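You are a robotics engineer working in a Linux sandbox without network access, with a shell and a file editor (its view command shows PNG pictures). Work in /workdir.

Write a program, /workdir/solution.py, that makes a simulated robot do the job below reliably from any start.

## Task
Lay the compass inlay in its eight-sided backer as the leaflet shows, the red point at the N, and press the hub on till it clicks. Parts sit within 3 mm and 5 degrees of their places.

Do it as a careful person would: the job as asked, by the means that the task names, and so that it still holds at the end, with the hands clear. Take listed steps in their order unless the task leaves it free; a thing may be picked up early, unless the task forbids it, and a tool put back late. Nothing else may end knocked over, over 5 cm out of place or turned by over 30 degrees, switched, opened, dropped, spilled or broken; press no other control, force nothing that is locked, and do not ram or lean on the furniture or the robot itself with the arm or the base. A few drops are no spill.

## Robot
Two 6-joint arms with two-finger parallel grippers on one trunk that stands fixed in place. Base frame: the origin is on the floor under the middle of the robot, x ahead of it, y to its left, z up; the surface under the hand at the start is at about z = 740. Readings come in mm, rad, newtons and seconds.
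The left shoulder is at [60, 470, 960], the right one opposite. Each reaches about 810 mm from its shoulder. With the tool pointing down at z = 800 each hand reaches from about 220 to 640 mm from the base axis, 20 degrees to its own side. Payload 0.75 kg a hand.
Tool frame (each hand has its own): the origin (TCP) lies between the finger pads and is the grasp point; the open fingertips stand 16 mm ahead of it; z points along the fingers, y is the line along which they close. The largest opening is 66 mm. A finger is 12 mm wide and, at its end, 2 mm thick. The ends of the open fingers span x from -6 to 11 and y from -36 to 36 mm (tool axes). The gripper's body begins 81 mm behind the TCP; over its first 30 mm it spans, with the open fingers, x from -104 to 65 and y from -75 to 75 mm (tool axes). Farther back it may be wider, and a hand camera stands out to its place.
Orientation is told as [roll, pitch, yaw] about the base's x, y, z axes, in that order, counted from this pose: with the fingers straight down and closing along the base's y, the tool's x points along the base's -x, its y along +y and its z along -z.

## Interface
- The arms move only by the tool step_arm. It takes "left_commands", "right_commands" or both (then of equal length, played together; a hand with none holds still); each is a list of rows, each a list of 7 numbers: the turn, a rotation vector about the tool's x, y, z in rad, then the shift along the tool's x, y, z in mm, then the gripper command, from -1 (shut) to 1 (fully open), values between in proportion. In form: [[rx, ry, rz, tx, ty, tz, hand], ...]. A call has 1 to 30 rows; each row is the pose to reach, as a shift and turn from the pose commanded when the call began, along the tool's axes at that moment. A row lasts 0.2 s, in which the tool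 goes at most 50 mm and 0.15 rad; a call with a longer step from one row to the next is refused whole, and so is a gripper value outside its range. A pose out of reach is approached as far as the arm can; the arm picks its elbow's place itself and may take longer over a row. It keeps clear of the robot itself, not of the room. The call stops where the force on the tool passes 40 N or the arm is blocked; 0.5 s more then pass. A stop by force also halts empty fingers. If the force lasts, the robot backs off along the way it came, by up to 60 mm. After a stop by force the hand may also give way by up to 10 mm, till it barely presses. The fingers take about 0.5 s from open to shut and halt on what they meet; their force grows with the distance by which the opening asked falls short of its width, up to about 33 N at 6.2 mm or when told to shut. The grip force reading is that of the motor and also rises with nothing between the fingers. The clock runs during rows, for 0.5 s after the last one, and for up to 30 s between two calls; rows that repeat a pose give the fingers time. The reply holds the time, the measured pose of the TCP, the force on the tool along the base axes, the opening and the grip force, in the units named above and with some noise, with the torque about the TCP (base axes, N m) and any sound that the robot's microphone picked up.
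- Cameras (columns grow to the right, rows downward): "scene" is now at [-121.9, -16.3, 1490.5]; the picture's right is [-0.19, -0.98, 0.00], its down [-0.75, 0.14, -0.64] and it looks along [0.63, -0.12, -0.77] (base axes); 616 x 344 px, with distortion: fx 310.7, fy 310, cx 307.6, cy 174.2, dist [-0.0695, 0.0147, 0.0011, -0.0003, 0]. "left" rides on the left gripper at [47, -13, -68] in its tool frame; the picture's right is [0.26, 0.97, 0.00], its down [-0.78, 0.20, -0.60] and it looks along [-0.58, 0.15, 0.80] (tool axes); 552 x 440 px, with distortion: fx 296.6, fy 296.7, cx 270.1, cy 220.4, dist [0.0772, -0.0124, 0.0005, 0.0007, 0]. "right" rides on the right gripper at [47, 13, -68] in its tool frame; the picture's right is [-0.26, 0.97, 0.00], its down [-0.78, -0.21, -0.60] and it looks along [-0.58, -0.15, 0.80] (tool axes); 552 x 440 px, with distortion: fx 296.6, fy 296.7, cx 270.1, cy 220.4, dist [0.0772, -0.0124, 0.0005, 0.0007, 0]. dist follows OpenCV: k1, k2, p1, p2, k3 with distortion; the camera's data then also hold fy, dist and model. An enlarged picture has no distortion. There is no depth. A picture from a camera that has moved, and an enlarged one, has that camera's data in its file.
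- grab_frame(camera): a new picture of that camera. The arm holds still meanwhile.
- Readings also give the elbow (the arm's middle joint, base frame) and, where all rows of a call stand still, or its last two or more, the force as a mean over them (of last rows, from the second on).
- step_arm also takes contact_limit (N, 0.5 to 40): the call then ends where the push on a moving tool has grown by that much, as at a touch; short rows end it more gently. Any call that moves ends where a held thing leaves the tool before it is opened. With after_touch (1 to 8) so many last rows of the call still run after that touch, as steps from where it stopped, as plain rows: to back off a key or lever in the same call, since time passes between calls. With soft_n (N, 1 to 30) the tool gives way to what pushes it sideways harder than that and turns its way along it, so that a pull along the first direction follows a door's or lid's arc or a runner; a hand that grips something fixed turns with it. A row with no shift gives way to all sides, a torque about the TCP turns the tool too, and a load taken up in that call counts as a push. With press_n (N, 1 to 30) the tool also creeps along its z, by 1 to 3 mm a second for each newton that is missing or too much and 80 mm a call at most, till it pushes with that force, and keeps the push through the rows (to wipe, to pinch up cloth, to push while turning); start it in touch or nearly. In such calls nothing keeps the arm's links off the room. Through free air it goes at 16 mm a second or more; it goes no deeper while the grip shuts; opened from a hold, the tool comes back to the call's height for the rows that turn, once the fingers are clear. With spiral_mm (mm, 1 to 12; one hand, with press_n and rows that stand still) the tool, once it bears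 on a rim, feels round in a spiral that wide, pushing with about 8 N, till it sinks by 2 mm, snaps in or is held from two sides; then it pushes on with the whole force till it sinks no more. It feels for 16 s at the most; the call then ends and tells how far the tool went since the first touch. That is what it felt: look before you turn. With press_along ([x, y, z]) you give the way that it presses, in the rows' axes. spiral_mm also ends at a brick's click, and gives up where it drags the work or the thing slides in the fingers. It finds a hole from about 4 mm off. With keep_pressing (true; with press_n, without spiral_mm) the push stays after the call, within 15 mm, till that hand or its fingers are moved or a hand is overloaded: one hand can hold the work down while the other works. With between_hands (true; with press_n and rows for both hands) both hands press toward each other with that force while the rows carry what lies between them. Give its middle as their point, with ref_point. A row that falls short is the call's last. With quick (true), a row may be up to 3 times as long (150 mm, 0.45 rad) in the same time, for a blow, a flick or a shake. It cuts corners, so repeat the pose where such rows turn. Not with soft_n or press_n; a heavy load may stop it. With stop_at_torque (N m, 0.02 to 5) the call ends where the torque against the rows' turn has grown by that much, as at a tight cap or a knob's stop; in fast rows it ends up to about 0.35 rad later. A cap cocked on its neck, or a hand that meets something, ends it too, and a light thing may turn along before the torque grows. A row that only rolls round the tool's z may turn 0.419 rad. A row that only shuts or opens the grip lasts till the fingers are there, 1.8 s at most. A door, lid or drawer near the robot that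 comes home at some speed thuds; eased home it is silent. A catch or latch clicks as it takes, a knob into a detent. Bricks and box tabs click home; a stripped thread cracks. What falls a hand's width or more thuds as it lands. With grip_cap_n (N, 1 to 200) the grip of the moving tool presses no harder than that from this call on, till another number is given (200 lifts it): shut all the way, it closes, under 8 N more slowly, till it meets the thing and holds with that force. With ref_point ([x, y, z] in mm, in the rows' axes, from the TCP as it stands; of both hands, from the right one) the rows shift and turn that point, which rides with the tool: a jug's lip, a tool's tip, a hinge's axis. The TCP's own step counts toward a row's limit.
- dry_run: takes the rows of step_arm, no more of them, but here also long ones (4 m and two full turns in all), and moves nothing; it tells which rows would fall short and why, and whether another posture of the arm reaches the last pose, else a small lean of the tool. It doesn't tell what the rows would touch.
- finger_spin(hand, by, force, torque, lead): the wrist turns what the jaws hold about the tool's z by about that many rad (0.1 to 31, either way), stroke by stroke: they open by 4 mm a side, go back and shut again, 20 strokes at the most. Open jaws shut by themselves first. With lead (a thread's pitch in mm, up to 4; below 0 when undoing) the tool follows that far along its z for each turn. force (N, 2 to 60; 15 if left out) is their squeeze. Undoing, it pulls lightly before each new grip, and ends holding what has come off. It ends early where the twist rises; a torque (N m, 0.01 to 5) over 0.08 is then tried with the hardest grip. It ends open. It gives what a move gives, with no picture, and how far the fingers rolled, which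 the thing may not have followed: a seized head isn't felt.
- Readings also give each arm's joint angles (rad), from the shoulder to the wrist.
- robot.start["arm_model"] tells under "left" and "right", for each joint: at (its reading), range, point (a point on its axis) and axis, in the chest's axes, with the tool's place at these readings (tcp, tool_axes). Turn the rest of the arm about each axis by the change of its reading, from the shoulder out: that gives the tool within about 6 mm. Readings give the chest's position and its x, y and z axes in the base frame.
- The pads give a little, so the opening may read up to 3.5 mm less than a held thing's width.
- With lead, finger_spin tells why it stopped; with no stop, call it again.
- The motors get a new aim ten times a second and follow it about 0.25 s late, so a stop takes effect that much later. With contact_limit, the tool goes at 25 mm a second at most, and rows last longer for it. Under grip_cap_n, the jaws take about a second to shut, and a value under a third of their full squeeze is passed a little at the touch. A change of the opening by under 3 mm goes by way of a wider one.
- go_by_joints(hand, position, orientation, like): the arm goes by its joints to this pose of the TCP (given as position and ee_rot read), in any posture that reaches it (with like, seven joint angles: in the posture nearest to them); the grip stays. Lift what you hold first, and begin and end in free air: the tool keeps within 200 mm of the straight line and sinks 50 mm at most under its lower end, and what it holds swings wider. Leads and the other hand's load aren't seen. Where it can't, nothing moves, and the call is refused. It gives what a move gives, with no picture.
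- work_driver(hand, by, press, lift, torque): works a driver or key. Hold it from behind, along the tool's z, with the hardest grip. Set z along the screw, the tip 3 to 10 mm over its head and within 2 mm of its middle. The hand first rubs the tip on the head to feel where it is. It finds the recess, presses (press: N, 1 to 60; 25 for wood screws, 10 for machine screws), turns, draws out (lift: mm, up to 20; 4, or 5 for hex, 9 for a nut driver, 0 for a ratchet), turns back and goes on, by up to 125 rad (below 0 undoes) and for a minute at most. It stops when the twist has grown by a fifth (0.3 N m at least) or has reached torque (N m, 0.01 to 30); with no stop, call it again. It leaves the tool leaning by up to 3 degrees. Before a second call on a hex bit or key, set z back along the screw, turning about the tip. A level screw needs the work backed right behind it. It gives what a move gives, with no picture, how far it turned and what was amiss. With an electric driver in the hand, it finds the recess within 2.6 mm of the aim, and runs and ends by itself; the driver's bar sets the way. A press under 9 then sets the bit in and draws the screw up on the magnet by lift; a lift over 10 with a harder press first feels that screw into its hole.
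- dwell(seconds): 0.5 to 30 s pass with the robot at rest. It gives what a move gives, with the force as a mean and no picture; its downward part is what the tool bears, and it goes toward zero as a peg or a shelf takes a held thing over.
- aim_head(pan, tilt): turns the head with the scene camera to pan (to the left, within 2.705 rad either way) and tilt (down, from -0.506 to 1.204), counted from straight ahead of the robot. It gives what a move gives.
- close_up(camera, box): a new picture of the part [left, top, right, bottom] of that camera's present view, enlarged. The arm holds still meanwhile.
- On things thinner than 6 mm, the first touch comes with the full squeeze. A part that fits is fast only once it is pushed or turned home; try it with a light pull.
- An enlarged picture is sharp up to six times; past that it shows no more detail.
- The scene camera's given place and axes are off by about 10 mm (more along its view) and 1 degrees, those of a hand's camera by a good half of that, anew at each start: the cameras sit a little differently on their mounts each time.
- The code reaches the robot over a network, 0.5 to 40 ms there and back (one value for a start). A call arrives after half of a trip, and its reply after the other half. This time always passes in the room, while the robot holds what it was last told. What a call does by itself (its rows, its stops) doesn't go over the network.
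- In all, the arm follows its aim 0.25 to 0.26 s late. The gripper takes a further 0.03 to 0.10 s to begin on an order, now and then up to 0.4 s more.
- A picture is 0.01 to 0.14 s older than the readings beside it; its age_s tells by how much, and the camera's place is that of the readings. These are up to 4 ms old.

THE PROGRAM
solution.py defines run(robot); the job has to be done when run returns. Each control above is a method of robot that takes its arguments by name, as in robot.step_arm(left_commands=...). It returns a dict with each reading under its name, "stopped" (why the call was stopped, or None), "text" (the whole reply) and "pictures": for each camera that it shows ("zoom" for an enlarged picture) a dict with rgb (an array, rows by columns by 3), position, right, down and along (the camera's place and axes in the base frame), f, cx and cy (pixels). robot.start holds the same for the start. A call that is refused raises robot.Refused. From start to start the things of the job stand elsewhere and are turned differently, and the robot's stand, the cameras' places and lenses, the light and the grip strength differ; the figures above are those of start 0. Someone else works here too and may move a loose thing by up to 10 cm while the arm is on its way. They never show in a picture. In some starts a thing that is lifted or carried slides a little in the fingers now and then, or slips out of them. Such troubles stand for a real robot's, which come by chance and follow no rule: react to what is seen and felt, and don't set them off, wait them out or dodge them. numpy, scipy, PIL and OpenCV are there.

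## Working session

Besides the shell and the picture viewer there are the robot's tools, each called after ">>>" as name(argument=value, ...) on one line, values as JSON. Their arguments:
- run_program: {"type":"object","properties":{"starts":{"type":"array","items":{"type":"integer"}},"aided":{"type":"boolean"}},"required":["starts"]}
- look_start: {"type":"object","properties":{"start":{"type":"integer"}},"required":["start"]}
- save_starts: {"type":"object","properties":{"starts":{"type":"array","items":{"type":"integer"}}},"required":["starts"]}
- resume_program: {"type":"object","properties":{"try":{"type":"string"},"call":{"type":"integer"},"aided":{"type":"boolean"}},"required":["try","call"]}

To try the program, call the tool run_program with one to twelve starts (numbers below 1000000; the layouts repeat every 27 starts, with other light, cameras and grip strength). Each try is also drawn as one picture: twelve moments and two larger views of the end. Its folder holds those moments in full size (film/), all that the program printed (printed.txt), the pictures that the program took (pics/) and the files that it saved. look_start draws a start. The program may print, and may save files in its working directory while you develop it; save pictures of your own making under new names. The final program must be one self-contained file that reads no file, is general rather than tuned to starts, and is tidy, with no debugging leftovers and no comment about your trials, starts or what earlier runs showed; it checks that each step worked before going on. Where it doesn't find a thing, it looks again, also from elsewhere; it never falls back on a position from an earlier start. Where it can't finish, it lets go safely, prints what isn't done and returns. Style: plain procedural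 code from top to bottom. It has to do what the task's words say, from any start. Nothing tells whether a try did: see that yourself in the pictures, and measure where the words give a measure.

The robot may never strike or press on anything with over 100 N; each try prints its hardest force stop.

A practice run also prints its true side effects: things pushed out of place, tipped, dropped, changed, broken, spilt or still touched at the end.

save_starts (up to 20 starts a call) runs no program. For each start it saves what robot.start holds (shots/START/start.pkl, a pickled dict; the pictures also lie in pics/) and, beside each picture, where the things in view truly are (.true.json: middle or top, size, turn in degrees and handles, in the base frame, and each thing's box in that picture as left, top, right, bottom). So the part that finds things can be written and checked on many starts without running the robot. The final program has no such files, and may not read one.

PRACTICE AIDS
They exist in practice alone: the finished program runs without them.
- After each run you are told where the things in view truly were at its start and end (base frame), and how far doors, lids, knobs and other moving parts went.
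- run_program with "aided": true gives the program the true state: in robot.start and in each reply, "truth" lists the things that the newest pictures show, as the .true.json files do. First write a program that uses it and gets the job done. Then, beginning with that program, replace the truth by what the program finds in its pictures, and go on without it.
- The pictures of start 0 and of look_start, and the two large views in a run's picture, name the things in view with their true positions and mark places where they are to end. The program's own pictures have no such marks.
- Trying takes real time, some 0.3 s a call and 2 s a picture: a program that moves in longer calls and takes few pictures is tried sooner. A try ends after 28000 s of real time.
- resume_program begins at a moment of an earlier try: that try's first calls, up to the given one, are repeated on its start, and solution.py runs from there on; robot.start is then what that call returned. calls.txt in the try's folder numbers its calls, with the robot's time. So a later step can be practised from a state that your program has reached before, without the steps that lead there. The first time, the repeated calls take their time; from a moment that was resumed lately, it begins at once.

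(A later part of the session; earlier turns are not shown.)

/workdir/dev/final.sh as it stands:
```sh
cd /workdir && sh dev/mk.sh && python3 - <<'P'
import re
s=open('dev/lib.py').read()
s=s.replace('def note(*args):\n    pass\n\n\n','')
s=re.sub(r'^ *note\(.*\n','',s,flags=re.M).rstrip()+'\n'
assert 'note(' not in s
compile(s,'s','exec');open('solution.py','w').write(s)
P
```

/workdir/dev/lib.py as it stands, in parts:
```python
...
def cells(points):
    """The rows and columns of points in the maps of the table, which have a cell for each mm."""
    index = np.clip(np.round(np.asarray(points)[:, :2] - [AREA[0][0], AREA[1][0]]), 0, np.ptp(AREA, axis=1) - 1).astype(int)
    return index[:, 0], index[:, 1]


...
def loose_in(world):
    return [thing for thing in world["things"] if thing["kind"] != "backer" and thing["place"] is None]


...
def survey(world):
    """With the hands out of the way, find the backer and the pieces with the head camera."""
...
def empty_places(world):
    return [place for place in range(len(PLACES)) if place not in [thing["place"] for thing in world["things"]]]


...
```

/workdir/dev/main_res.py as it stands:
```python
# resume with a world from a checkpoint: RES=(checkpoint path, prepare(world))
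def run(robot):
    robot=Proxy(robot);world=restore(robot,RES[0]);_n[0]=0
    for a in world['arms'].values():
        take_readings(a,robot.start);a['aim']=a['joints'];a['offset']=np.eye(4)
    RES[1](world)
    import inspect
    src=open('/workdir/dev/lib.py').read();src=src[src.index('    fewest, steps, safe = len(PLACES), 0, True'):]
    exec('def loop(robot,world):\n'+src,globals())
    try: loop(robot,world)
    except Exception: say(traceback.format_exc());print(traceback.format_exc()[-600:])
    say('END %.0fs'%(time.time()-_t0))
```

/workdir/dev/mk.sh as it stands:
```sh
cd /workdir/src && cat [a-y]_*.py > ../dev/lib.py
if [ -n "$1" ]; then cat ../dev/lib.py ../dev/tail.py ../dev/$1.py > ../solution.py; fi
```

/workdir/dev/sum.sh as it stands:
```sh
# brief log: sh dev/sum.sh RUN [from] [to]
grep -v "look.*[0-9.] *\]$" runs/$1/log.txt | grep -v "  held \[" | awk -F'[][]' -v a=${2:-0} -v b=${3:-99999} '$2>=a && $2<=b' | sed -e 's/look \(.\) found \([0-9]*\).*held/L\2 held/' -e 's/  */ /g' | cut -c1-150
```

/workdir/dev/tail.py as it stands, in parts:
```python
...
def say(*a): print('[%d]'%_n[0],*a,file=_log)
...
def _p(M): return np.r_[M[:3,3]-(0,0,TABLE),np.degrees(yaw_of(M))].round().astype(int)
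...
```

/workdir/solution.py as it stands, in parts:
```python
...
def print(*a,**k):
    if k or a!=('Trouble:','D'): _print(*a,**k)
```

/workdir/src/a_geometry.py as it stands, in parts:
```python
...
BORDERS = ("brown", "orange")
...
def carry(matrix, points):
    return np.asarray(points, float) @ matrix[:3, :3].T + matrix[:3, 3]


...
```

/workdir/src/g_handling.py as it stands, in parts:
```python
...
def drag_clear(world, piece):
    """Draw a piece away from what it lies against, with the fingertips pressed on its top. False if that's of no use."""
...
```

```bash
cd /workdir; cp dev/main_res.py dev/main_drag.py; cat >> dev/main_drag.py <<'E'
def prep(w):
    global _t0;_t0=time.time()
RES=('/workdir/runs/060_start123/ck/2.pkl',prep)
_ns=next_step;_todo=['brown','short','orange','short']
def next_step(world):
    if time.time()-_t0>480: return False
    if len(empty_places(world))<15 and not world['stale'] and not any(map(is_stray,loose_in(world))):
        if not _todo: return False
        k=_todo.pop(0);p=[p for p in loose_in(world) if p['kind']==k][0];b=world['bare'];world['bare']=b.copy()
        world['bare'][cells(carry(p['pose'],[(-25,y,0) if k in BORDERS else (y,20,0) for y in range(-60,60)]))]=False
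        say('FORCED',k,_p(p['pose']),drag_clear(world,p));world['bare']=b;survey(world);say([_p(q['pose']) for q in loose_in(world) if q['kind']==k]);return True
    return _ns(world)
E
sh dev/mk.sh main_drag
```

```text
(no output)
```

>>> resume_program(try="060_start123", call=235)

```text
start 123: the program ran to its end; ended at 771 s after 112 calls; force stops 0; side effects: none; picture: runs/061_start123/film.png
truly, at the start (base frame, mm): north point middle [633.0, 211.0, 751.0], turned -114.0 degrees; long point middle [650.0, 286.0, 751.0], turned -97.0 degrees; long point middle [662.0, 347.0, 751.0], turned -85.0 degrees; long point middle [609.0, 509.0, 751.0], turned -97.0 degrees; short point middle [426.0, 222.0, 751.0], turned 103.0 degrees; short point middle [422.0, 278.0, 751.0], turned -85.0 degrees; short point middle [437.0, 351.0, 751.0], turned -69.0 degrees; short point middle [482.0, 442.0, 751.0], turned 65.0 degrees; brown border piece middle [301.0, -23.0, 751.0], turned -109.0 degrees; orange border piece middle [562.0, -277.0, 751.0], turned 10.0 degrees; brown border piece middle [399.0, -424.0, 751.0], turned 133.0 degrees; orange border piece middle [625.0, -415.0, 751.0], turned -13.0 degrees; brown border piece middle [441.0, -288.0, 751.0], turned -66.0 degrees; orange border piece middle [572.0, -201.0, 751.0], turned 7.0 degrees; brown border piece middle [648.0, -339.0, 751.0], turned 3.0 degrees; orange border piece middle [299.0, -169.0, 751.0], turned -105.0 degrees
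truly, at the end (base frame, mm): north point middle [456.0, 199.0, 763.0], turned -92.0 degrees; long point middle [650.0, 286.0, 751.0], turned -97.0 degrees; long point middle [391.0, 269.0, 763.0], turned -2.0 degrees; long point middle [322.0, 203.0, 763.0], turned 88.0 degrees; short point middle [565.0, 411.0, 751.0], turned -162.0 degrees; short point middle [388.0, 497.0, 751.0], turned -112.0 degrees; short point middle [375.0, 429.0, 751.0], turned -67.0 degrees; short point middle [482.0, 442.0, 751.0], turned 65.0 degrees; brown border piece middle [271.0, -40.0, 751.0], turned 91.0 degrees; orange border piece middle [562.0, -277.0, 751.0], turned 10.0 degrees; brown border piece middle [399.0, -424.0, 751.0], turned 133.0 degrees; orange border piece middle [625.0, -415.0, 751.0], turned -13.0 degrees; brown border piece middle [441.0, -288.0, 751.0], turned -66.0 degrees; orange border piece middle [572.0, -201.0, 751.0], turned 7.0 degrees; brown border piece middle [648.0, -339.0, 751.0], turned 3.0 degrees; orange border piece middle [299.0, -169.0, 751.0], turned -105.0 degrees
Trouble: the fingers don't get down beside the long piece
Trouble: the fingers don't get down beside the long piece
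Trouble: the fingers don't get down beside the brown piece
The inlay is laid and the hub has clicked on; the backer stands 266 mm from where it stood.
```

```bash
cd /workdir; sh dev/sum.sh 061_start123 | grep -v "route\| in \| over "
```

```text
[0] pick l long [664 274 0 -8] lean [ 7. -0.] at [-8. 0. 9.] open 51.0
[3] rival long 0 1.00/256 -> 0 1.00/256 
[4] miss [ -4.5 3.7 -16.3]
[4] !! TROUBLE RuntimeError("the fingers don't get down beside the long piece")
[18] survey 18 backer [401 195 0 -3] missing [] strays [] 50s
[18] pick l long [626 526 0 17] lean [ 7. -17.9] at [-8. 0. 11.1] open 46.0
[21] rival long 0 1.00/296 -> 0 1.00/296 
[22] miss [ -2.5 1.3 -12. ]
[22] !! TROUBLE RuntimeError("the fingers don't get down beside the long piece")
[36] survey 18 backer [401 195 0 -3] missing [] strays [] 110s
[39] rival long 0 1.00/93 -> 0 1.00/93 
[40] miss [ 0.1 0.7 -2.5]
[41] miss [-1.3 0.2 -1.8]
[42] drag [-18.1 -27.1 0. ] [13.8 21.9 -1.9]
[42] F [6.2, -0.1, 2.8] [-0.7, -0.7, -0.5]
[55] survey 18 backer [401 195 0 -3] missing [] strays [] 162s
[57] seek []
[57] straighten l long [613 505 0 18] lean [35. -9.8] at [-8. 0. 11.3] open 63.0
[60] rival long 0 1.00/302 -> 0 1.00/302 
[61] miss [ 0.9 -0.1 -0. ]
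[76] survey 18 backer [401 195 0 -3] missing [] strays [] 238s
[76] pick l long [618 505 0 32] lean [42. 0.] at [-19. 0. 6.9] open 60.0
[79] rival long 0 1.00/288 -> 0 1.00/288 
[80] miss [ 1. -0.4 1.4]
[82] w 30.7 of 33.0
[83] put [353.7 551.7] 45.0 0.0 0.0
[85] miss [-0.1 -2.1 -0.8]
[87] pick l long [354 554 0 46] lean [0. 0.] at [-8. 0. 11.6] open 51.0
[90] rival long 0 1.00/427 -> 0 1.00/427 
[91] miss [ 1.4 -0.2 1. ]
[93] w 30.1 of 29.1
[102] check -0.37 -1.35 [ 0. -0.] [ 1. 384.]
[102] == checkpoint 3 419s
[107] rival brown 0 1.00/147 -> 0 1.00/147 
[108] miss [-5.2 1.6 -9.4]
[108] !! TROUBLE RuntimeError("the fingers don't get down beside the brown piece")
[112] END 499s
```

```bash
cd /workdir; sh dev/sum.sh 060_start27004 800 880 | grep -v "route\| in \| over \|miss \["; echo; sh dev/sum.sh 060_start27004 | grep -B8 -A6 "out of the left"; echo; sh dev/sum.sh 060_start21 | grep -B6 -A6 "no north"; echo;  sh dev/sum.sh 060_start121 820 890 | grep -v "route\| in \| over \|miss \["; grep -h "REPLY" runs/060_*/log.txt | grep -v "heard" | cut -c1-200 | head
```

```text
[811] survey 18 backer [385 189 0 0] missing [] strays [] 1998s
[815] top orange 0 [307 -14 0 -22] [-52.3 -1. 145.6] -0.01 -0.04
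[815] pick l orange [307 -14 0 68] lean [0. 0.] at [ 0. 0. 11.6] open 54.0
[817] rival orange 0 1.00/190 -> 0 1.00/190 
[820] w 31.4 of 31.8
[823] DROP orange [484 290 28 45] 0.0
[825] !! TROUBLE RuntimeError('D')
[839] survey 18 backer [385 189 0 0] missing [] strays [('orange', 0, array([466, 279, 27, -42]), 3)] 2066s
[839] pick l orange [466 279 27 48] lean [-3.3 -0.4] at [0. 0. 9.6] open 54.0
[842] rival orange 0 0.71/161 -> 0 0.86/167 CHANGED
[842] w 54.3 of 31.8
[842] pick l orange [481 283 21 44] lean [-18.3 6. ] at [0. 0. 9.] open 54.0
[845] rival orange 0 1.00/132 -> 0 1.00/132 
[848] w 31.0 of 31.8
[849] put [530. 336.] 45.0 0.0 0.0
[856] top orange 0 [530 337 0 -45] [-51.6 0.2 144.9] 0.0 -0.04
[856] pick l orange [530 337 0 45] lean [0. 0.] at [ 0. 0. 11.6] open 54.0
[858] rival orange 0 1.00/184 -> 0 1.00/184 
[861] w 31.1 of 31.8
[869] check 0.23 -0.47 [-0. -0.7] [ 1. 280.]
[869] == checkpoint 13 2148s
[869] pick r orange [ 645 -201 0 86] lean [14. 0.] at [0. 0. 8.3] open 54.0
[874] rival orange 0 1.00/216 -> 0 1.00/216 
[877] w 30.9 of 31.8
[878] put [334. -14.] 90.0 0.0 0.0
[879] DROP orange [367 -18 52 89] 1.0

[701] w 30.9 of 31.8
[702] DROP brown [ 385 46 58 -151] 5.0
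[704] !! TROUBLE RuntimeError('D')
[718] survey 17 backer [385 189 0 0] missing ['brown'] strays [] 1761s
[730] seek []
[730] pick l brown [ 410 4 16 -167] lean [0. 0.] at [0. 0. 9.6] open 54.0
[731] route 9.0 18.81 [18.5 27.7 37.2 31.7 36.1 58.7 29.4 18.5 13.1]
[735] rival brown 0 0.98/163 -> 0 0.98/163 
[735] !! TROUBLE RuntimeError("a move is out of the left arm's reach")
[736] route 9.0 20.0 [ 7.1 34.5 25.4 34.8 27.3 29.1 28.8 12.5 14.2]
[748] survey 18 backer [385 189 0 0] missing [] strays [('brown', 0, array([407, 11, 14, 101]), 12)] 1865s
[748] pick r brown [ 407 11 14 -169] lean [11.6 1.5] at [0. 0. 9.6] open 54.0
[748] route 8.0 20.0 [ 36.1 124.3 36.7 33. 153.6 171.6 172. 0. ]
[752] rival brown 0 0.96/134 -> 0 0.96/134 
[753] miss [-0.8 -0.7 -0.3]

[734] rival brown 0 0.97/126 -> 0 0.97/126 
[735] miss [ 0.8 -0.1 0.2]
[737] w 30.7 of 31.8
[738] put [558. 350.] 45.0 0.0 0.0
[740] miss [-0.5 0.1 -0.2]
[745] top brown 0 [558 351 0 -45] [-48.1 0.3 149.6] 0.01 -0.05
[745] !! TROUBLE RuntimeError('no north piece is found')
[757] survey 18 backer [406 213 0 0] missing [] strays [('north', 0, array([462, 212, 16, 1]), 0)] 2024s
[757] pick l north [470 212 16 1] lean [-7. 0.] at [3. 0. 9.] open 46.0
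[760] rival north 0 0.97/326 -> 0 0.97/326 
[761] miss [-0.6 -0.3 -0.2]
[763] w 23.6 of 23.9
[764] put [425.4 423.1] 22.5 0.0 0.0

[831] survey 18 backer [388 184 0 -4] missing [] strays [('brown', 2, array([ 543, -370, 18, -3]), 0)] 2064s
[831] pick r brown [ 544 -359 34 -93] lean [-0. 0.] at [-0.1 0. 10.8] open 44.0
[833] rival brown 2 0.81/358 -> 2 0.81/358 
[836] w 20.7 of 21.6
[837] put [ 510.8 -378. ] 0.0 0.9 0.0
[855] survey 18 backer [388 184 0 -4] missing [] strays [] 2124s
[859] top brown 0 [ 491 -387 0 -89] [-45.4 0.3 140.5] 0.0 -0.01
[859] pick r brown [ 491 -387 0 1] lean [-0. 0.] at [0. 0. 9.6] open 54.0
[861] rival brown 0 0.79/199 -> 0 1.00/198 CHANGED
[861] w 54.1 of 31.8
[865] top brown 0 [ 491 -378 0 91] [-45.1 -0.3 139.7] -0.0 -0.0
[865] pick r brown [ 491 -378 0 -179] lean [ 0. -0.] at [0. 0. 9.6] open 54.0
[867] rival brown 0 1.00/199 -> 0 1.00/199 
[870] w 31.0 of 31.8
[871] put [306. 0.] 67.5 0.0 0.0
[876] pick l brown [305 -1 0 67] lean [-0. -0.] at [ -0. -15. 11.6] open 54.0
[881] rival brown 0 1.00/191 -> 0 1.00/191 
[884] w 30.9 of 31.8
[512] REPLY step_arm stopped in row 11 (right hand): the held thing left the tool; the commanded pose is now the measured one []
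[622] REPLY step_arm stopped in row 1 (right hand): the held thing left the tool; the commanded pose is now the measured one []
[646] REPLY step_arm stopped in row 14 (right hand): the held thing left the tool; the commanded pose is now the measured one []
[859] REPLY step_arm stopped in row 2 (left hand): the held thing left the tool; the commanded pose is now the measured one []
[1046] REPLY step_arm stopped in row 7 (left hand): the held thing left the tool; the commanded pose is now the measured one []
```

```bash
cd /workdir; sh dev/final.sh; wc solution.py; python -m pyflakes solution.py 2>&1 | head; diff dev/solution_v051.py solution.py; awk 'length>160' solution.py | wc -l
```

```text
  1939  12735 101927 solution.py
python3.13: No module named pyflakes
6a7
> import contextlib
12a14
> from scipy.optimize import least_squares
32a35
> ALIKE = BORDERS + ("hub",)           # from afar these look the same whichever way up they lie
56c59
< FITS = 0.65                              # a thing is found where a picture shows this share of its edges
---
> FITS, SURE = 0.65, 0.76                  # the share of a thing's edges that must show; more where the head can't see it
229c232
<     unsure: a border piece that may have rolled over, which shows from close by alone.
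---
>     unsure: it may have rolled over, which shows from close by alone.
231c234,239
<     return {"kind": kind, "pose": where, "detail": detail, "place": None, "doubt": 1.0, "hidden": False, "misses": 0, "unsure": kind in BORDERS}
---
>     return {"kind": kind, "pose": where, "detail": detail, "place": None, "doubt": 1.0, "hidden": False, "misses": 0, "unsure": kind in ALIKE}
> 
> 
> def is_stray_hub(thing):
>     """Unless it stands on the table, the shiny hub can't be told by its edges."""
>     return thing["kind"] == "hub" and thing["unsure"]
296c304
<     form, mirrors = shape_of(thing), thing["kind"] == "hub"
---
>     form = shape_of(thing)
298c306
<     if thing.get("plain", mirrors and thing["pose"][2, 2] < 0.97):
---
>     if thing.get("plain"):
300c308
<     elif mirrors and norm(eye - thing["pose"][:3, 3]) < 250:
---
>     elif thing["kind"] == "hub" and norm(eye - thing["pose"][:3, 3]) < 250:
703,704c711,712
< def even_colours(view):
<     """Take the light and the camera's cast out of an overhead view, by the table's colour."""
---
> def even_colours(view, bare=True):
>     """Take the light and the camera's cast out of an overhead view, by the table's colour. bare: where the table may show."""
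706c714
<     some = image[~view["blind"]][::7]
---
>     some = image[~view["blind"] & bare][::7]
837c845
<             gain, motion = best_match(rough, odd, [start], middle, 24, 1 if kind == "hub" and stance[2, 2] > 0.9 else 36)
---
>             gain, motion = best_match(rough, odd, [start], middle, 24, 1 if kind == "hub" else 36)
876a885,905
> def brass_outline(view, width):
>     """The convex outline of a compact, brass-coloured spot that is about so many pixels wide, or None."""
>     red, green, blue = cv2.split(cv2.GaussianBlur(view["image"], (0, 0), width / 80).clip(0) + 8)
>     tint = red * blue / green ** 2
>     brass = np.uint8((tint < 0.78 * np.median(tint[~view["blind"]])) & (red > 0.93 * green) & ~view["blind"])
>     for way, share in ((cv2.MORPH_OPEN, 0.05), (cv2.MORPH_CLOSE, 0.15)):
>         brass = cv2.morphologyEx(brass, way, np.ones((2 * round(share * width) + 1,) * 2))
>     hulls = [cv2.convexHull(outline)[:, 0] for outline in cv2.findContours(brass, cv2.RETR_EXTERNAL, cv2.CHAIN_APPROX_SIMPLE)[0]]
>     hulls = [hull for hull in hulls if max(0.35 * width ** 2, 1.3 * cv2.minEnclosingCircle(hull)[1] ** 2) < cv2.contourArea(hull) < 2.5 * width ** 2]
>     return max(hulls, key=cv2.contourArea, default=None)
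> 
> 
> def find_hub(view, things):
>     """Add the hub to things if its colour shows in an overhead view, as though it stood upright."""
>     outline = brass_outline(view, 40)
>     if outline is not None:
>         hub = new_thing("hub", shifted(*ground(view, cv2.minEnclosingCircle(outline)[0], TABLE + HUB_TOP / 2)[:2], TABLE))
>         come_to_rest(view, height_map(things), hub)
>         things.append(hub)
> 
> 
878a908,909
>     if tumbled and "hub" in missing_from(things):
>         find_hub(view, things)
891c922
<         piece = identify(view, rough, things, at, sorted(set(wanted) | (set() if tumbled else twins(wanted))), tumbled)
---
>         piece = identify(view, rough, things, at, sorted(set(wanted) - {"hub"} if tumbled else set(wanted) | twins(wanted)), tumbled)
1002c1033
<     things = [thing for thing in world["things"] if thing is not arm["held"]]
---
>     things = [thing for thing in world["things"] if thing is not arm["held"] and not is_stray_hub(thing)]
1004c1035
<         view["holds"] = fit_held(view, arm, things)
---
>         view["holds"] = is_stray_hub(arm["held"]) or fit_held(view, arm, things)
1008c1039
<     groups = [group_of(members, members[0]["doubt"]) for members in [[thing] for thing in loose_in(world) if thing is not arm["held"]] + [assembly_of(world)]]
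---
>     groups = [group_of(members, members[0]["doubt"]) for members in [[thing] for thing in things[1:] if thing["place"] is None] + [assembly_of(world)]]
1039a1071,1078
> def zoom_on(arm, view, point):
>     """An enlarged view about a point, from where the hand camera has just looked."""
>     middle = np.clip(project(view, point), 90, np.array(view["blind"].shape[::-1]) - 90)
>     box = [int(value) for value in (*middle - (85, 68), *middle + (85, 68))]
>     zoom = new_view(arm["robot"].close_up(camera=arm["side"], box=box)["pictures"]["zoom"])
>     return dict(zoom, camera=view["camera"] @ inv(view["given"]) @ zoom["given"])
> 
> 
1113c1152
<         if not (still_there(view, world["things"], [piece]) if piece["place"] is None else stays_seated(world, rough, piece)):
---
>         if is_stray_hub(piece) or not (still_there(view, world["things"], [piece]) if piece["place"] is None else stays_seated(world, rough, piece)):
1128a1168,1184
> def shows_surely(world, view, piece):
>     return piece["kind"] == "hub" or agreement(view, world["things"], [piece])[0] > SURE - leniency(world)
> 
> 
> def find_by_hand(world, arm):
>     """Add those of the missing pieces that a picture of the hand camera shows in front of the stand."""
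>     seen, known, views = look(world, arm), len(world["things"]), []
>     for scale in (1, 2):
>         view, bare = mosaic([seen], scale), world["bare"][::-scale, ::-scale]
>         view["blind"][int(project(view, (STAND, 0, TABLE))[1]):] = True
>         if np.mean(bare & ~view["blind"]) < 0.005:
>             return
>         views.append(even_colours(view, bare))
>     find_pieces(*views, world["things"], True)
>     world["things"][known:] = [dict(piece, hidden=True, doubt=4.0) for piece in world["things"][known:] if shows_surely(world, seen, piece)]
> 
> 
1131d1186
<     known = len(world["things"])
1143,1147c1198
<             seen = look(world, arm)
<             view, rough = (even_colours(mosaic([seen], scale)) for scale in (1.0, 2.0))
<             find_pieces(view, rough, world["things"], True)
<     for piece in world["things"][known:]:
<         piece.update(hidden=True, doubt=4.0)
---
>             find_by_hand(world, arm)
1226,1227c1277,1278
<     return {"tool": inv(stances(kind)[stance]) @ tool @ DOWN @ shifted(*-FINGERTIP), "width": np.ptp(across), "span": np.ptp(across),
<             "aslant": False}
---
>     width = 2 * HUB_RADIUS if kind == "hub" else np.ptp(across)
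>     return {"tool": inv(stances(kind)[stance]) @ tool @ DOWN @ shifted(*-FINGERTIP), "width": width, "span": width, "aslant": False}
1242c1293
<     turns = [(turn, 0) for turn in range(0, 360, 30)] if (kind, stance) == ("hub", 0) else itertools.product((0, 180), (0, -18, 18, -33, 33, -48, 48))
---
>     turns, skews = (range(0, 360, 90 if stance else 30), (0,)) if kind == "hub" else ((0, 180), (0, -18, 18, -33, 33, -48, 48))
1244c1295
<     for along, (turn, skew), pitch, roll in itertools.product(alongs, turns, range(-49, 50, 7), range(-36, 37, 6)):
---
>     for along, turn, skew, pitch, roll in itertools.product(alongs, turns, skews, range(-49, 50, 7), range(-36, 37, 6)):
1250a1302,1303
>             if kind == "hub" and stance:    # leaning one way, the hand can turn it by a quarter as it leans the other
>                 cost += 45 - 60 * (frame @ grasp["tool"])[1, 2]
1357a1411,1422
> def lies_otherwise(view, things, piece):
>     """Whether a close view shows a piece the other way round, or on another face, than it seemed; its pose is corrected if so."""
>     others, best, seemed = [thing for thing in things if thing is not piece], max(agreement(view, things, [piece])[0] + 0.08, 0.85), dict(piece)
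>     for stance, turn in itertools.product(stances(piece["kind"]), (0, np.pi)):
>         rival = dict(piece, pose=base_of(seemed) @ level(0, 0, 0, turn) @ stance)
>         if best < 1 and fit_again(view, others + [rival], [rival], 5):
>             share, count = agreement(view, others + [rival], [rival])
>             if share > best and count > 80:
>                 best, piece["pose"], piece["unsure"] = share + 0.02, rival["pose"], piece["kind"] in ALIKE
>     return piece["pose"] is not seemed["pose"]
> 
> 
1359c1424
<     """Look at a piece from close by, and bring the open fingers down beside it."""
---
>     """Look at a piece from close by, and bring the open fingers down beside it. False if it needs another grasp."""
1366c1431,1436
<         if not sees(look(world, arm), piece):
---
>         view = look(world, arm)
>         if is_stray_hub(piece):
>             break
>         if lies_otherwise(view, world["things"], piece):
>             return False
>         if not sees(view, piece) or piece["hidden"] and not shows_surely(world, view, piece):
1368,1369c1438
<         target = piece["pose"] @ grasp["tool"]
<         if norm(miss_of(arm, target)[:2]) < 10:
---
>         if norm(miss_of(arm, piece["pose"] @ grasp["tool"])[:2]) < 10:
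1370a1440
>     target = piece["pose"] @ grasp["tool"]
1377a1448
>     return True
1382,1386c1453,1457
<     reach_for(world, arm, piece, grasp, opening)
<     set_fingers(arm, 0, GENTLE)
<     set_fingers(arm, opening)
<     lift_clear(arm)
<     world["stale"] = True
---
>     if reach_for(world, arm, piece, grasp, opening):
>         set_fingers(arm, 0, GENTLE)
>         set_fingers(arm, opening)
>         lift_clear(arm)
>         world["stale"] = True
1390c1461,1463
<     reach_for(world, arm, piece, grasp, opening)
---
>     """Take a piece and lift it. False if it needs another grasp."""
>     if not reach_for(world, arm, piece, grasp, opening):
>         return False
1395c1468,1469
<     arm["held"], arm["taken from"], arm["grip"] = piece, piece["pose"], inv(tool_of(arm)) @ piece["pose"]
---
>     arm["held"], arm["grip"] = piece, inv(tool_of(arm)) @ piece["pose"]
>     arm["taken from"], arm["taken with"] = piece["pose"], piece["pose"] @ grasp["tool"]
1397a1472
>     return True
1412c1487,1488
<         wishes = [((), 1.0)] * (piece["kind"] in BORDERS and stance_of(piece) == 3) + [((), 0.9), ((), 0.7)]
---
>         steep = (1.55, 1.35, 1.15) if piece["kind"] == "hub" else (1.0,) * (piece["kind"] in BORDERS and stance_of(piece) == 3)
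>         wishes = [((), tilt) for tilt in steep + (0.9, 0.7)]
1415a1492
>             target = spot @ inv(arm["grip"])
1418,1419c1495
<         spot = arm["taken from"]
<     target = spot @ inv(arm["grip"])
---
>         spot, target = arm["taken from"], arm["taken with"]
1428c1504
<         world["stale"], piece["unsure"] = True, piece["kind"] in BORDERS
---
>         world["stale"], piece["unsure"] = True, piece["kind"] in ALIKE
1433a1510,1532
> def drag_clear(world, piece):
>     """Draw a piece away from what it lies against, with the fingertips pressed on its top. False if that's of no use."""
>     points, heights = carry(piece["pose"], edge_points(piece["kind"])), height_map([other for other in world["things"] if other is not piece])
>     room = np.minimum(room_map((heights > 0) | ~world["bare"]), 30)
>     if not lies_flat(piece) or piece["kind"] == "hub" or room[cells(points)].min() > 20:
>         return False
>     way = max(raised(polygon(32, 16), 0), key=lambda way: np.sqrt(room[cells(points + way)]).mean())
>     spot = np.r_[base_of(piece)[:2, 3], points[:, 2].max() + 3] - 5 * unit(way)
>     for (_, grasp), arm in itertools.product(all_grasps(piece["kind"], stance_of(piece)), world["arms"].values()):
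>         tool = shifted(*spot - carry(piece["pose"] @ grasp["tool"], FINGERTIP)) @ piece["pose"] @ grasp["tool"]
>         if (margin_of(joints_for(arm["side"], tool)) > -0.3 and hand_room(world, tool) > 5 and hand_fits(arm, heights, tool, 3)
>                 and reaches(arm, tool, shifted(*way) @ tool, shifted(0, 0, CLEAR) @ tool)):
>             break
>     else:
>         return False
>     touch = {"tool": inv(piece["pose"]) @ tool}
>     if reach_for(world, arm, piece, touch, 3):
>         glide(arm, *[shifted(*way * share - (0, 0, 9)) @ piece["pose"] @ touch["tool"] for share in (0, 1)], pace=3)
>         lift_clear(arm)
>         world["stale"] = True
>     return True
> 
> 
1435a1535,1536
>     if wanted["misses"] == 2 and drag_clear(world, wanted):
>         return
1444,1447c1545,1550
<                 return straighten(world, arm, piece, *way)
<             pick_up(world, arm, piece, *way)
<             look(world, arm)
<             return put_down(world, arm, grasps if piece is wanted else ())
---
>                 straighten(world, arm, piece, *way)
>             elif pick_up(world, arm, piece, *way):
>                 look(world, arm)
>                 put_down(world, arm, grasps if piece is wanted else ())
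>             return
>     wanted["misses"] += 1
1467c1570
<     """Tell from close above which way up a border piece lies: its underside has bevelled edges. False if no hand gets there."""
---
>     """Tell from close above which way up a border piece lies: its underside has bevelled edges."""
1474c1577
<         return False
---
>         return
1485,1488c1588
<     middle = np.clip(project(view, carry(base_of(piece), (0, 0, top))), 90, np.array(view["blind"].shape[::-1]) - 90)
<     box = [int(value) for value in (*middle - (85, 68), *middle + (85, 68))]
<     zoom = new_view(world["robot"].close_up(camera=arm["side"], box=box)["pictures"]["zoom"])
<     zoom["camera"] = view["camera"] @ inv(view["given"]) @ zoom["given"]
---
>     zoom = zoom_on(arm, view, carry(base_of(piece), (0, 0, top)))
1493c1593,1647
<     return True
---
> 
> 
> def hub_views(world, hub):
>     """Enlarged views of the hub from all sides that a hand gets to, each with the hub's outline."""
>     middle, heights, rounds = carry(hub["pose"], (0, 0, HUB_TOP / 2)), heights_round(world, hub), []
>     for arm in world["arms"].values():
>         tools = [level(*middle, k * np.pi / 12) @ DOWN @ shifted(100, -25 * SIDES[arm["side"]], -60) for k in RANDOM.random() + np.arange(24)]
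>         rounds.append((arm, [tool for tool in tools if reaches(arm, tool, margin=0.05) and hand_room(world, tool) > 8
>                              and hand_fits(arm, heights, shifted(-15, 0, -15) @ tool, 66)]))
>     (arm, tools), views = max(rounds, key=lambda pair: len(pair[1])), []
>     take_turn(world, arm)
>     arm["opening"] = 66.0
>     for tool in sorted(tools, key=lambda tool: joints_to(arm, tool)[5])[::max(1, (len(tools) - 1) // 4)]:
>         travel(arm, tool)
>         zoom = zoom_on(arm, look(world, arm), middle)
>         views.append(dict(zoom, outline=brass_outline(zoom, 40 * zoom["lens"][0, 0] / norm(zoom["camera"][:3, 3] - middle))))
>     return [view for view in views if view["outline"] is not None]
> 
> 
> def fit_drum(views, middle):
>     """The pose of the middle of the hub's drum that suits its outlines best, either way round, and by how much it misses them."""
>     ways = unit(polygon(1, 24))
>     rims = np.vstack([raised(ways * (HUB_RADIUS - 1), z) for z in (-HUB_SIDE / 2, HUB_SIDE / 2)])
> 
>     def drum(numbers):
>         return level(*numbers[:4]) @ pose((numbers[4], 0, 0))
> 
>     def misses(numbers):
>         return np.concatenate([((project(view, carry(drum(numbers), rims)) @ ways.T).max(0) - (view["outline"] @ ways.T).max(0))
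>                                * norm(view["camera"][:3, 3] - middle) / view["lens"][0, 0] for view in views])
> 
>     best = min((least_squares(misses, (*middle, yaw, tilt), loss="cauchy", x_scale=(1, 1, 1, 0.05, 0.05))
>                 for yaw, tilt in itertools.product(np.arange(6) * np.pi / 6, (0.2, 0.9, 1.6, 2.3))), key=lambda fit: fit.cost)
>     return drum(best.x), np.median(abs(best.fun))
> 
> 
> def pit_of(views, end):
>     """How sharply the middle of an end of the hub is marked, in the view that faces it best; None if none does."""
>     facing, view = max(((unit((view["camera"] - end)[:3, 3]) @ end[:3, 2], view) for view in views), key=lambda pair: pair[0])
>     x, y = np.mgrid[-8:8:0.25, -8:8:0.25]
>     shade = np.log(look_up(view["image"][..., 0], project(view, carry(end, np.dstack([x, y, 0 * x])))).clip(0) + 8)
>     return np.std(cv2.GaussianBlur(shade, (0, 0), 1.5) - cv2.GaussianBlur(shade, (0, 0), 4)) if facing > 0.4 else None
> 
> 
> def find_hub_pose(world, hub):
>     """Tell from close by how the hub lies: by its outline, and by the hole in its underside."""
>     hub["misses"] += 1
>     views = hub_views(world, hub)
>     drum, miss = fit_drum(views, carry(hub["pose"], (0, 0, HUB_TOP / 2))) if len(views) > 1 else (None, np.inf)
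>     if miss > 1.5:
>         raise RuntimeError("the hub isn't where it was")
>     ends = [drum @ pose((turn, 0, 0)) @ shifted(0, 0, HUB_SIDE / 2) for turn in (0, np.pi)]
>     hub["pose"] = min(ends, key=lambda end: pit_of(views, end) or 0.045) @ shifted(0, 0, -HUB_SIDE)
>     if tilt_of(hub["pose"]) < 0.15 and hub["pose"][2, 3] < TABLE + 5:
>         hub.update(pose=flattened(hub), unsure=False, misses=0, doubt=3.0)
1611a1766,1767
>         if tilt_of(path[-1] @ DOWN) > 0.35:
>             raise RuntimeError(f"the {kind} piece has tipped in the fingers")
1674,1676c1830,1833
<             pick_up(world, world["arms"]["left"], piece, *way)
<             return lay(world, place)
<     return move_aside(world, pieces[world["troubles"] // 2 % len(pieces)], grasps)
---
>             if pick_up(world, world["arms"]["left"], piece, *way):
>                 lay(world, place)
>             return
>     move_aside(world, pieces[world["troubles"] // 2 % len(pieces)], grasps)
1693a1851,1854
> def is_stray(piece):
>     return stance_of(piece) or not lies_flat(piece) or piece["hidden"] or piece["unsure"]
> 
> 
1696c1857,1861
<     if not (piece["unsure"] and lies_flat(piece) and find_underside(world, piece)):
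---
>     if is_stray_hub(piece):
>         find_hub_pose(world, piece)
>     elif piece["unsure"] and lies_flat(piece):
>         find_underside(world, piece)
>     if is_stray(piece):
1705c1870
<     strays = [piece for piece in loose_in(world) if stance_of(piece) or not lies_flat(piece) or piece["hidden"] or piece["unsure"]]
---
>     strays = [piece for piece in loose_in(world) if is_stray(piece)]
1744c1909,1910
<             go_to(arm, tool_at(arm["side"], arm["joints"]))
---
>             with contextlib.suppress(world["robot"].Refused):
>                 go_to(arm, tool_at(arm["side"], arm["joints"]))
0
```

```bash
cd /workdir; cp solution.py dev/solution_v062.py; cp -r src dev/src_v062; wc -l solution.py; python -c "import ast;ast.parse(open('solution.py').read());print('ok')"; ls; ls dev | head -80
```

```text
1939 solution.py
ok
__pycache__
dev
pics
runs
shots
solution.py
src
src_v1
start0
__pycache__
a.txt
an11.py
an7.py
b.txt
base.py
cal1.py
cal2.pkl
cal2.py
cal3.pkl
cal3.py
cal4.py
cal5.py
chg.py
dbg.py
ends.py
ends_051.png
final.sh
flip.txt
kin0.py
lay.py
lib.py
lib_old.py
main0.py
main1.py
main2.py
main_drag.py
main_drops.py
main_flip.py
main_hub.py
main_none.py
main_push.py
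main_push2.py
main_res.py
main_skew.py
main_stand.py
main_stand2.py
main_tumble.py
main_tumble2.py
main_tumble3.py
main_views.py
main_x.py
mk.sh
mont.py
skew.py
solution_v051.py
solution_v062.py
src_prehub
src_v051
src_v062
stat.py
sub.py
sum.sh
t1.py
t_cal.py
t_cal2.py
t_cal3.py
t_false.py
t_false2.py
t_false3.py
t_far.py
t_far2.py
t_fb.py
t_fb2.py
t_fhub.py
t_first.py
t_gold.py
t_h2.py
t_h3.py
t_h5.py
t_hand.py
t_held.py
t_hub.py
t_hub2.py
t_hub3.py
t_hub4.py
t_hv.py
t_look.py
t_look2.py
t_look3.py
```

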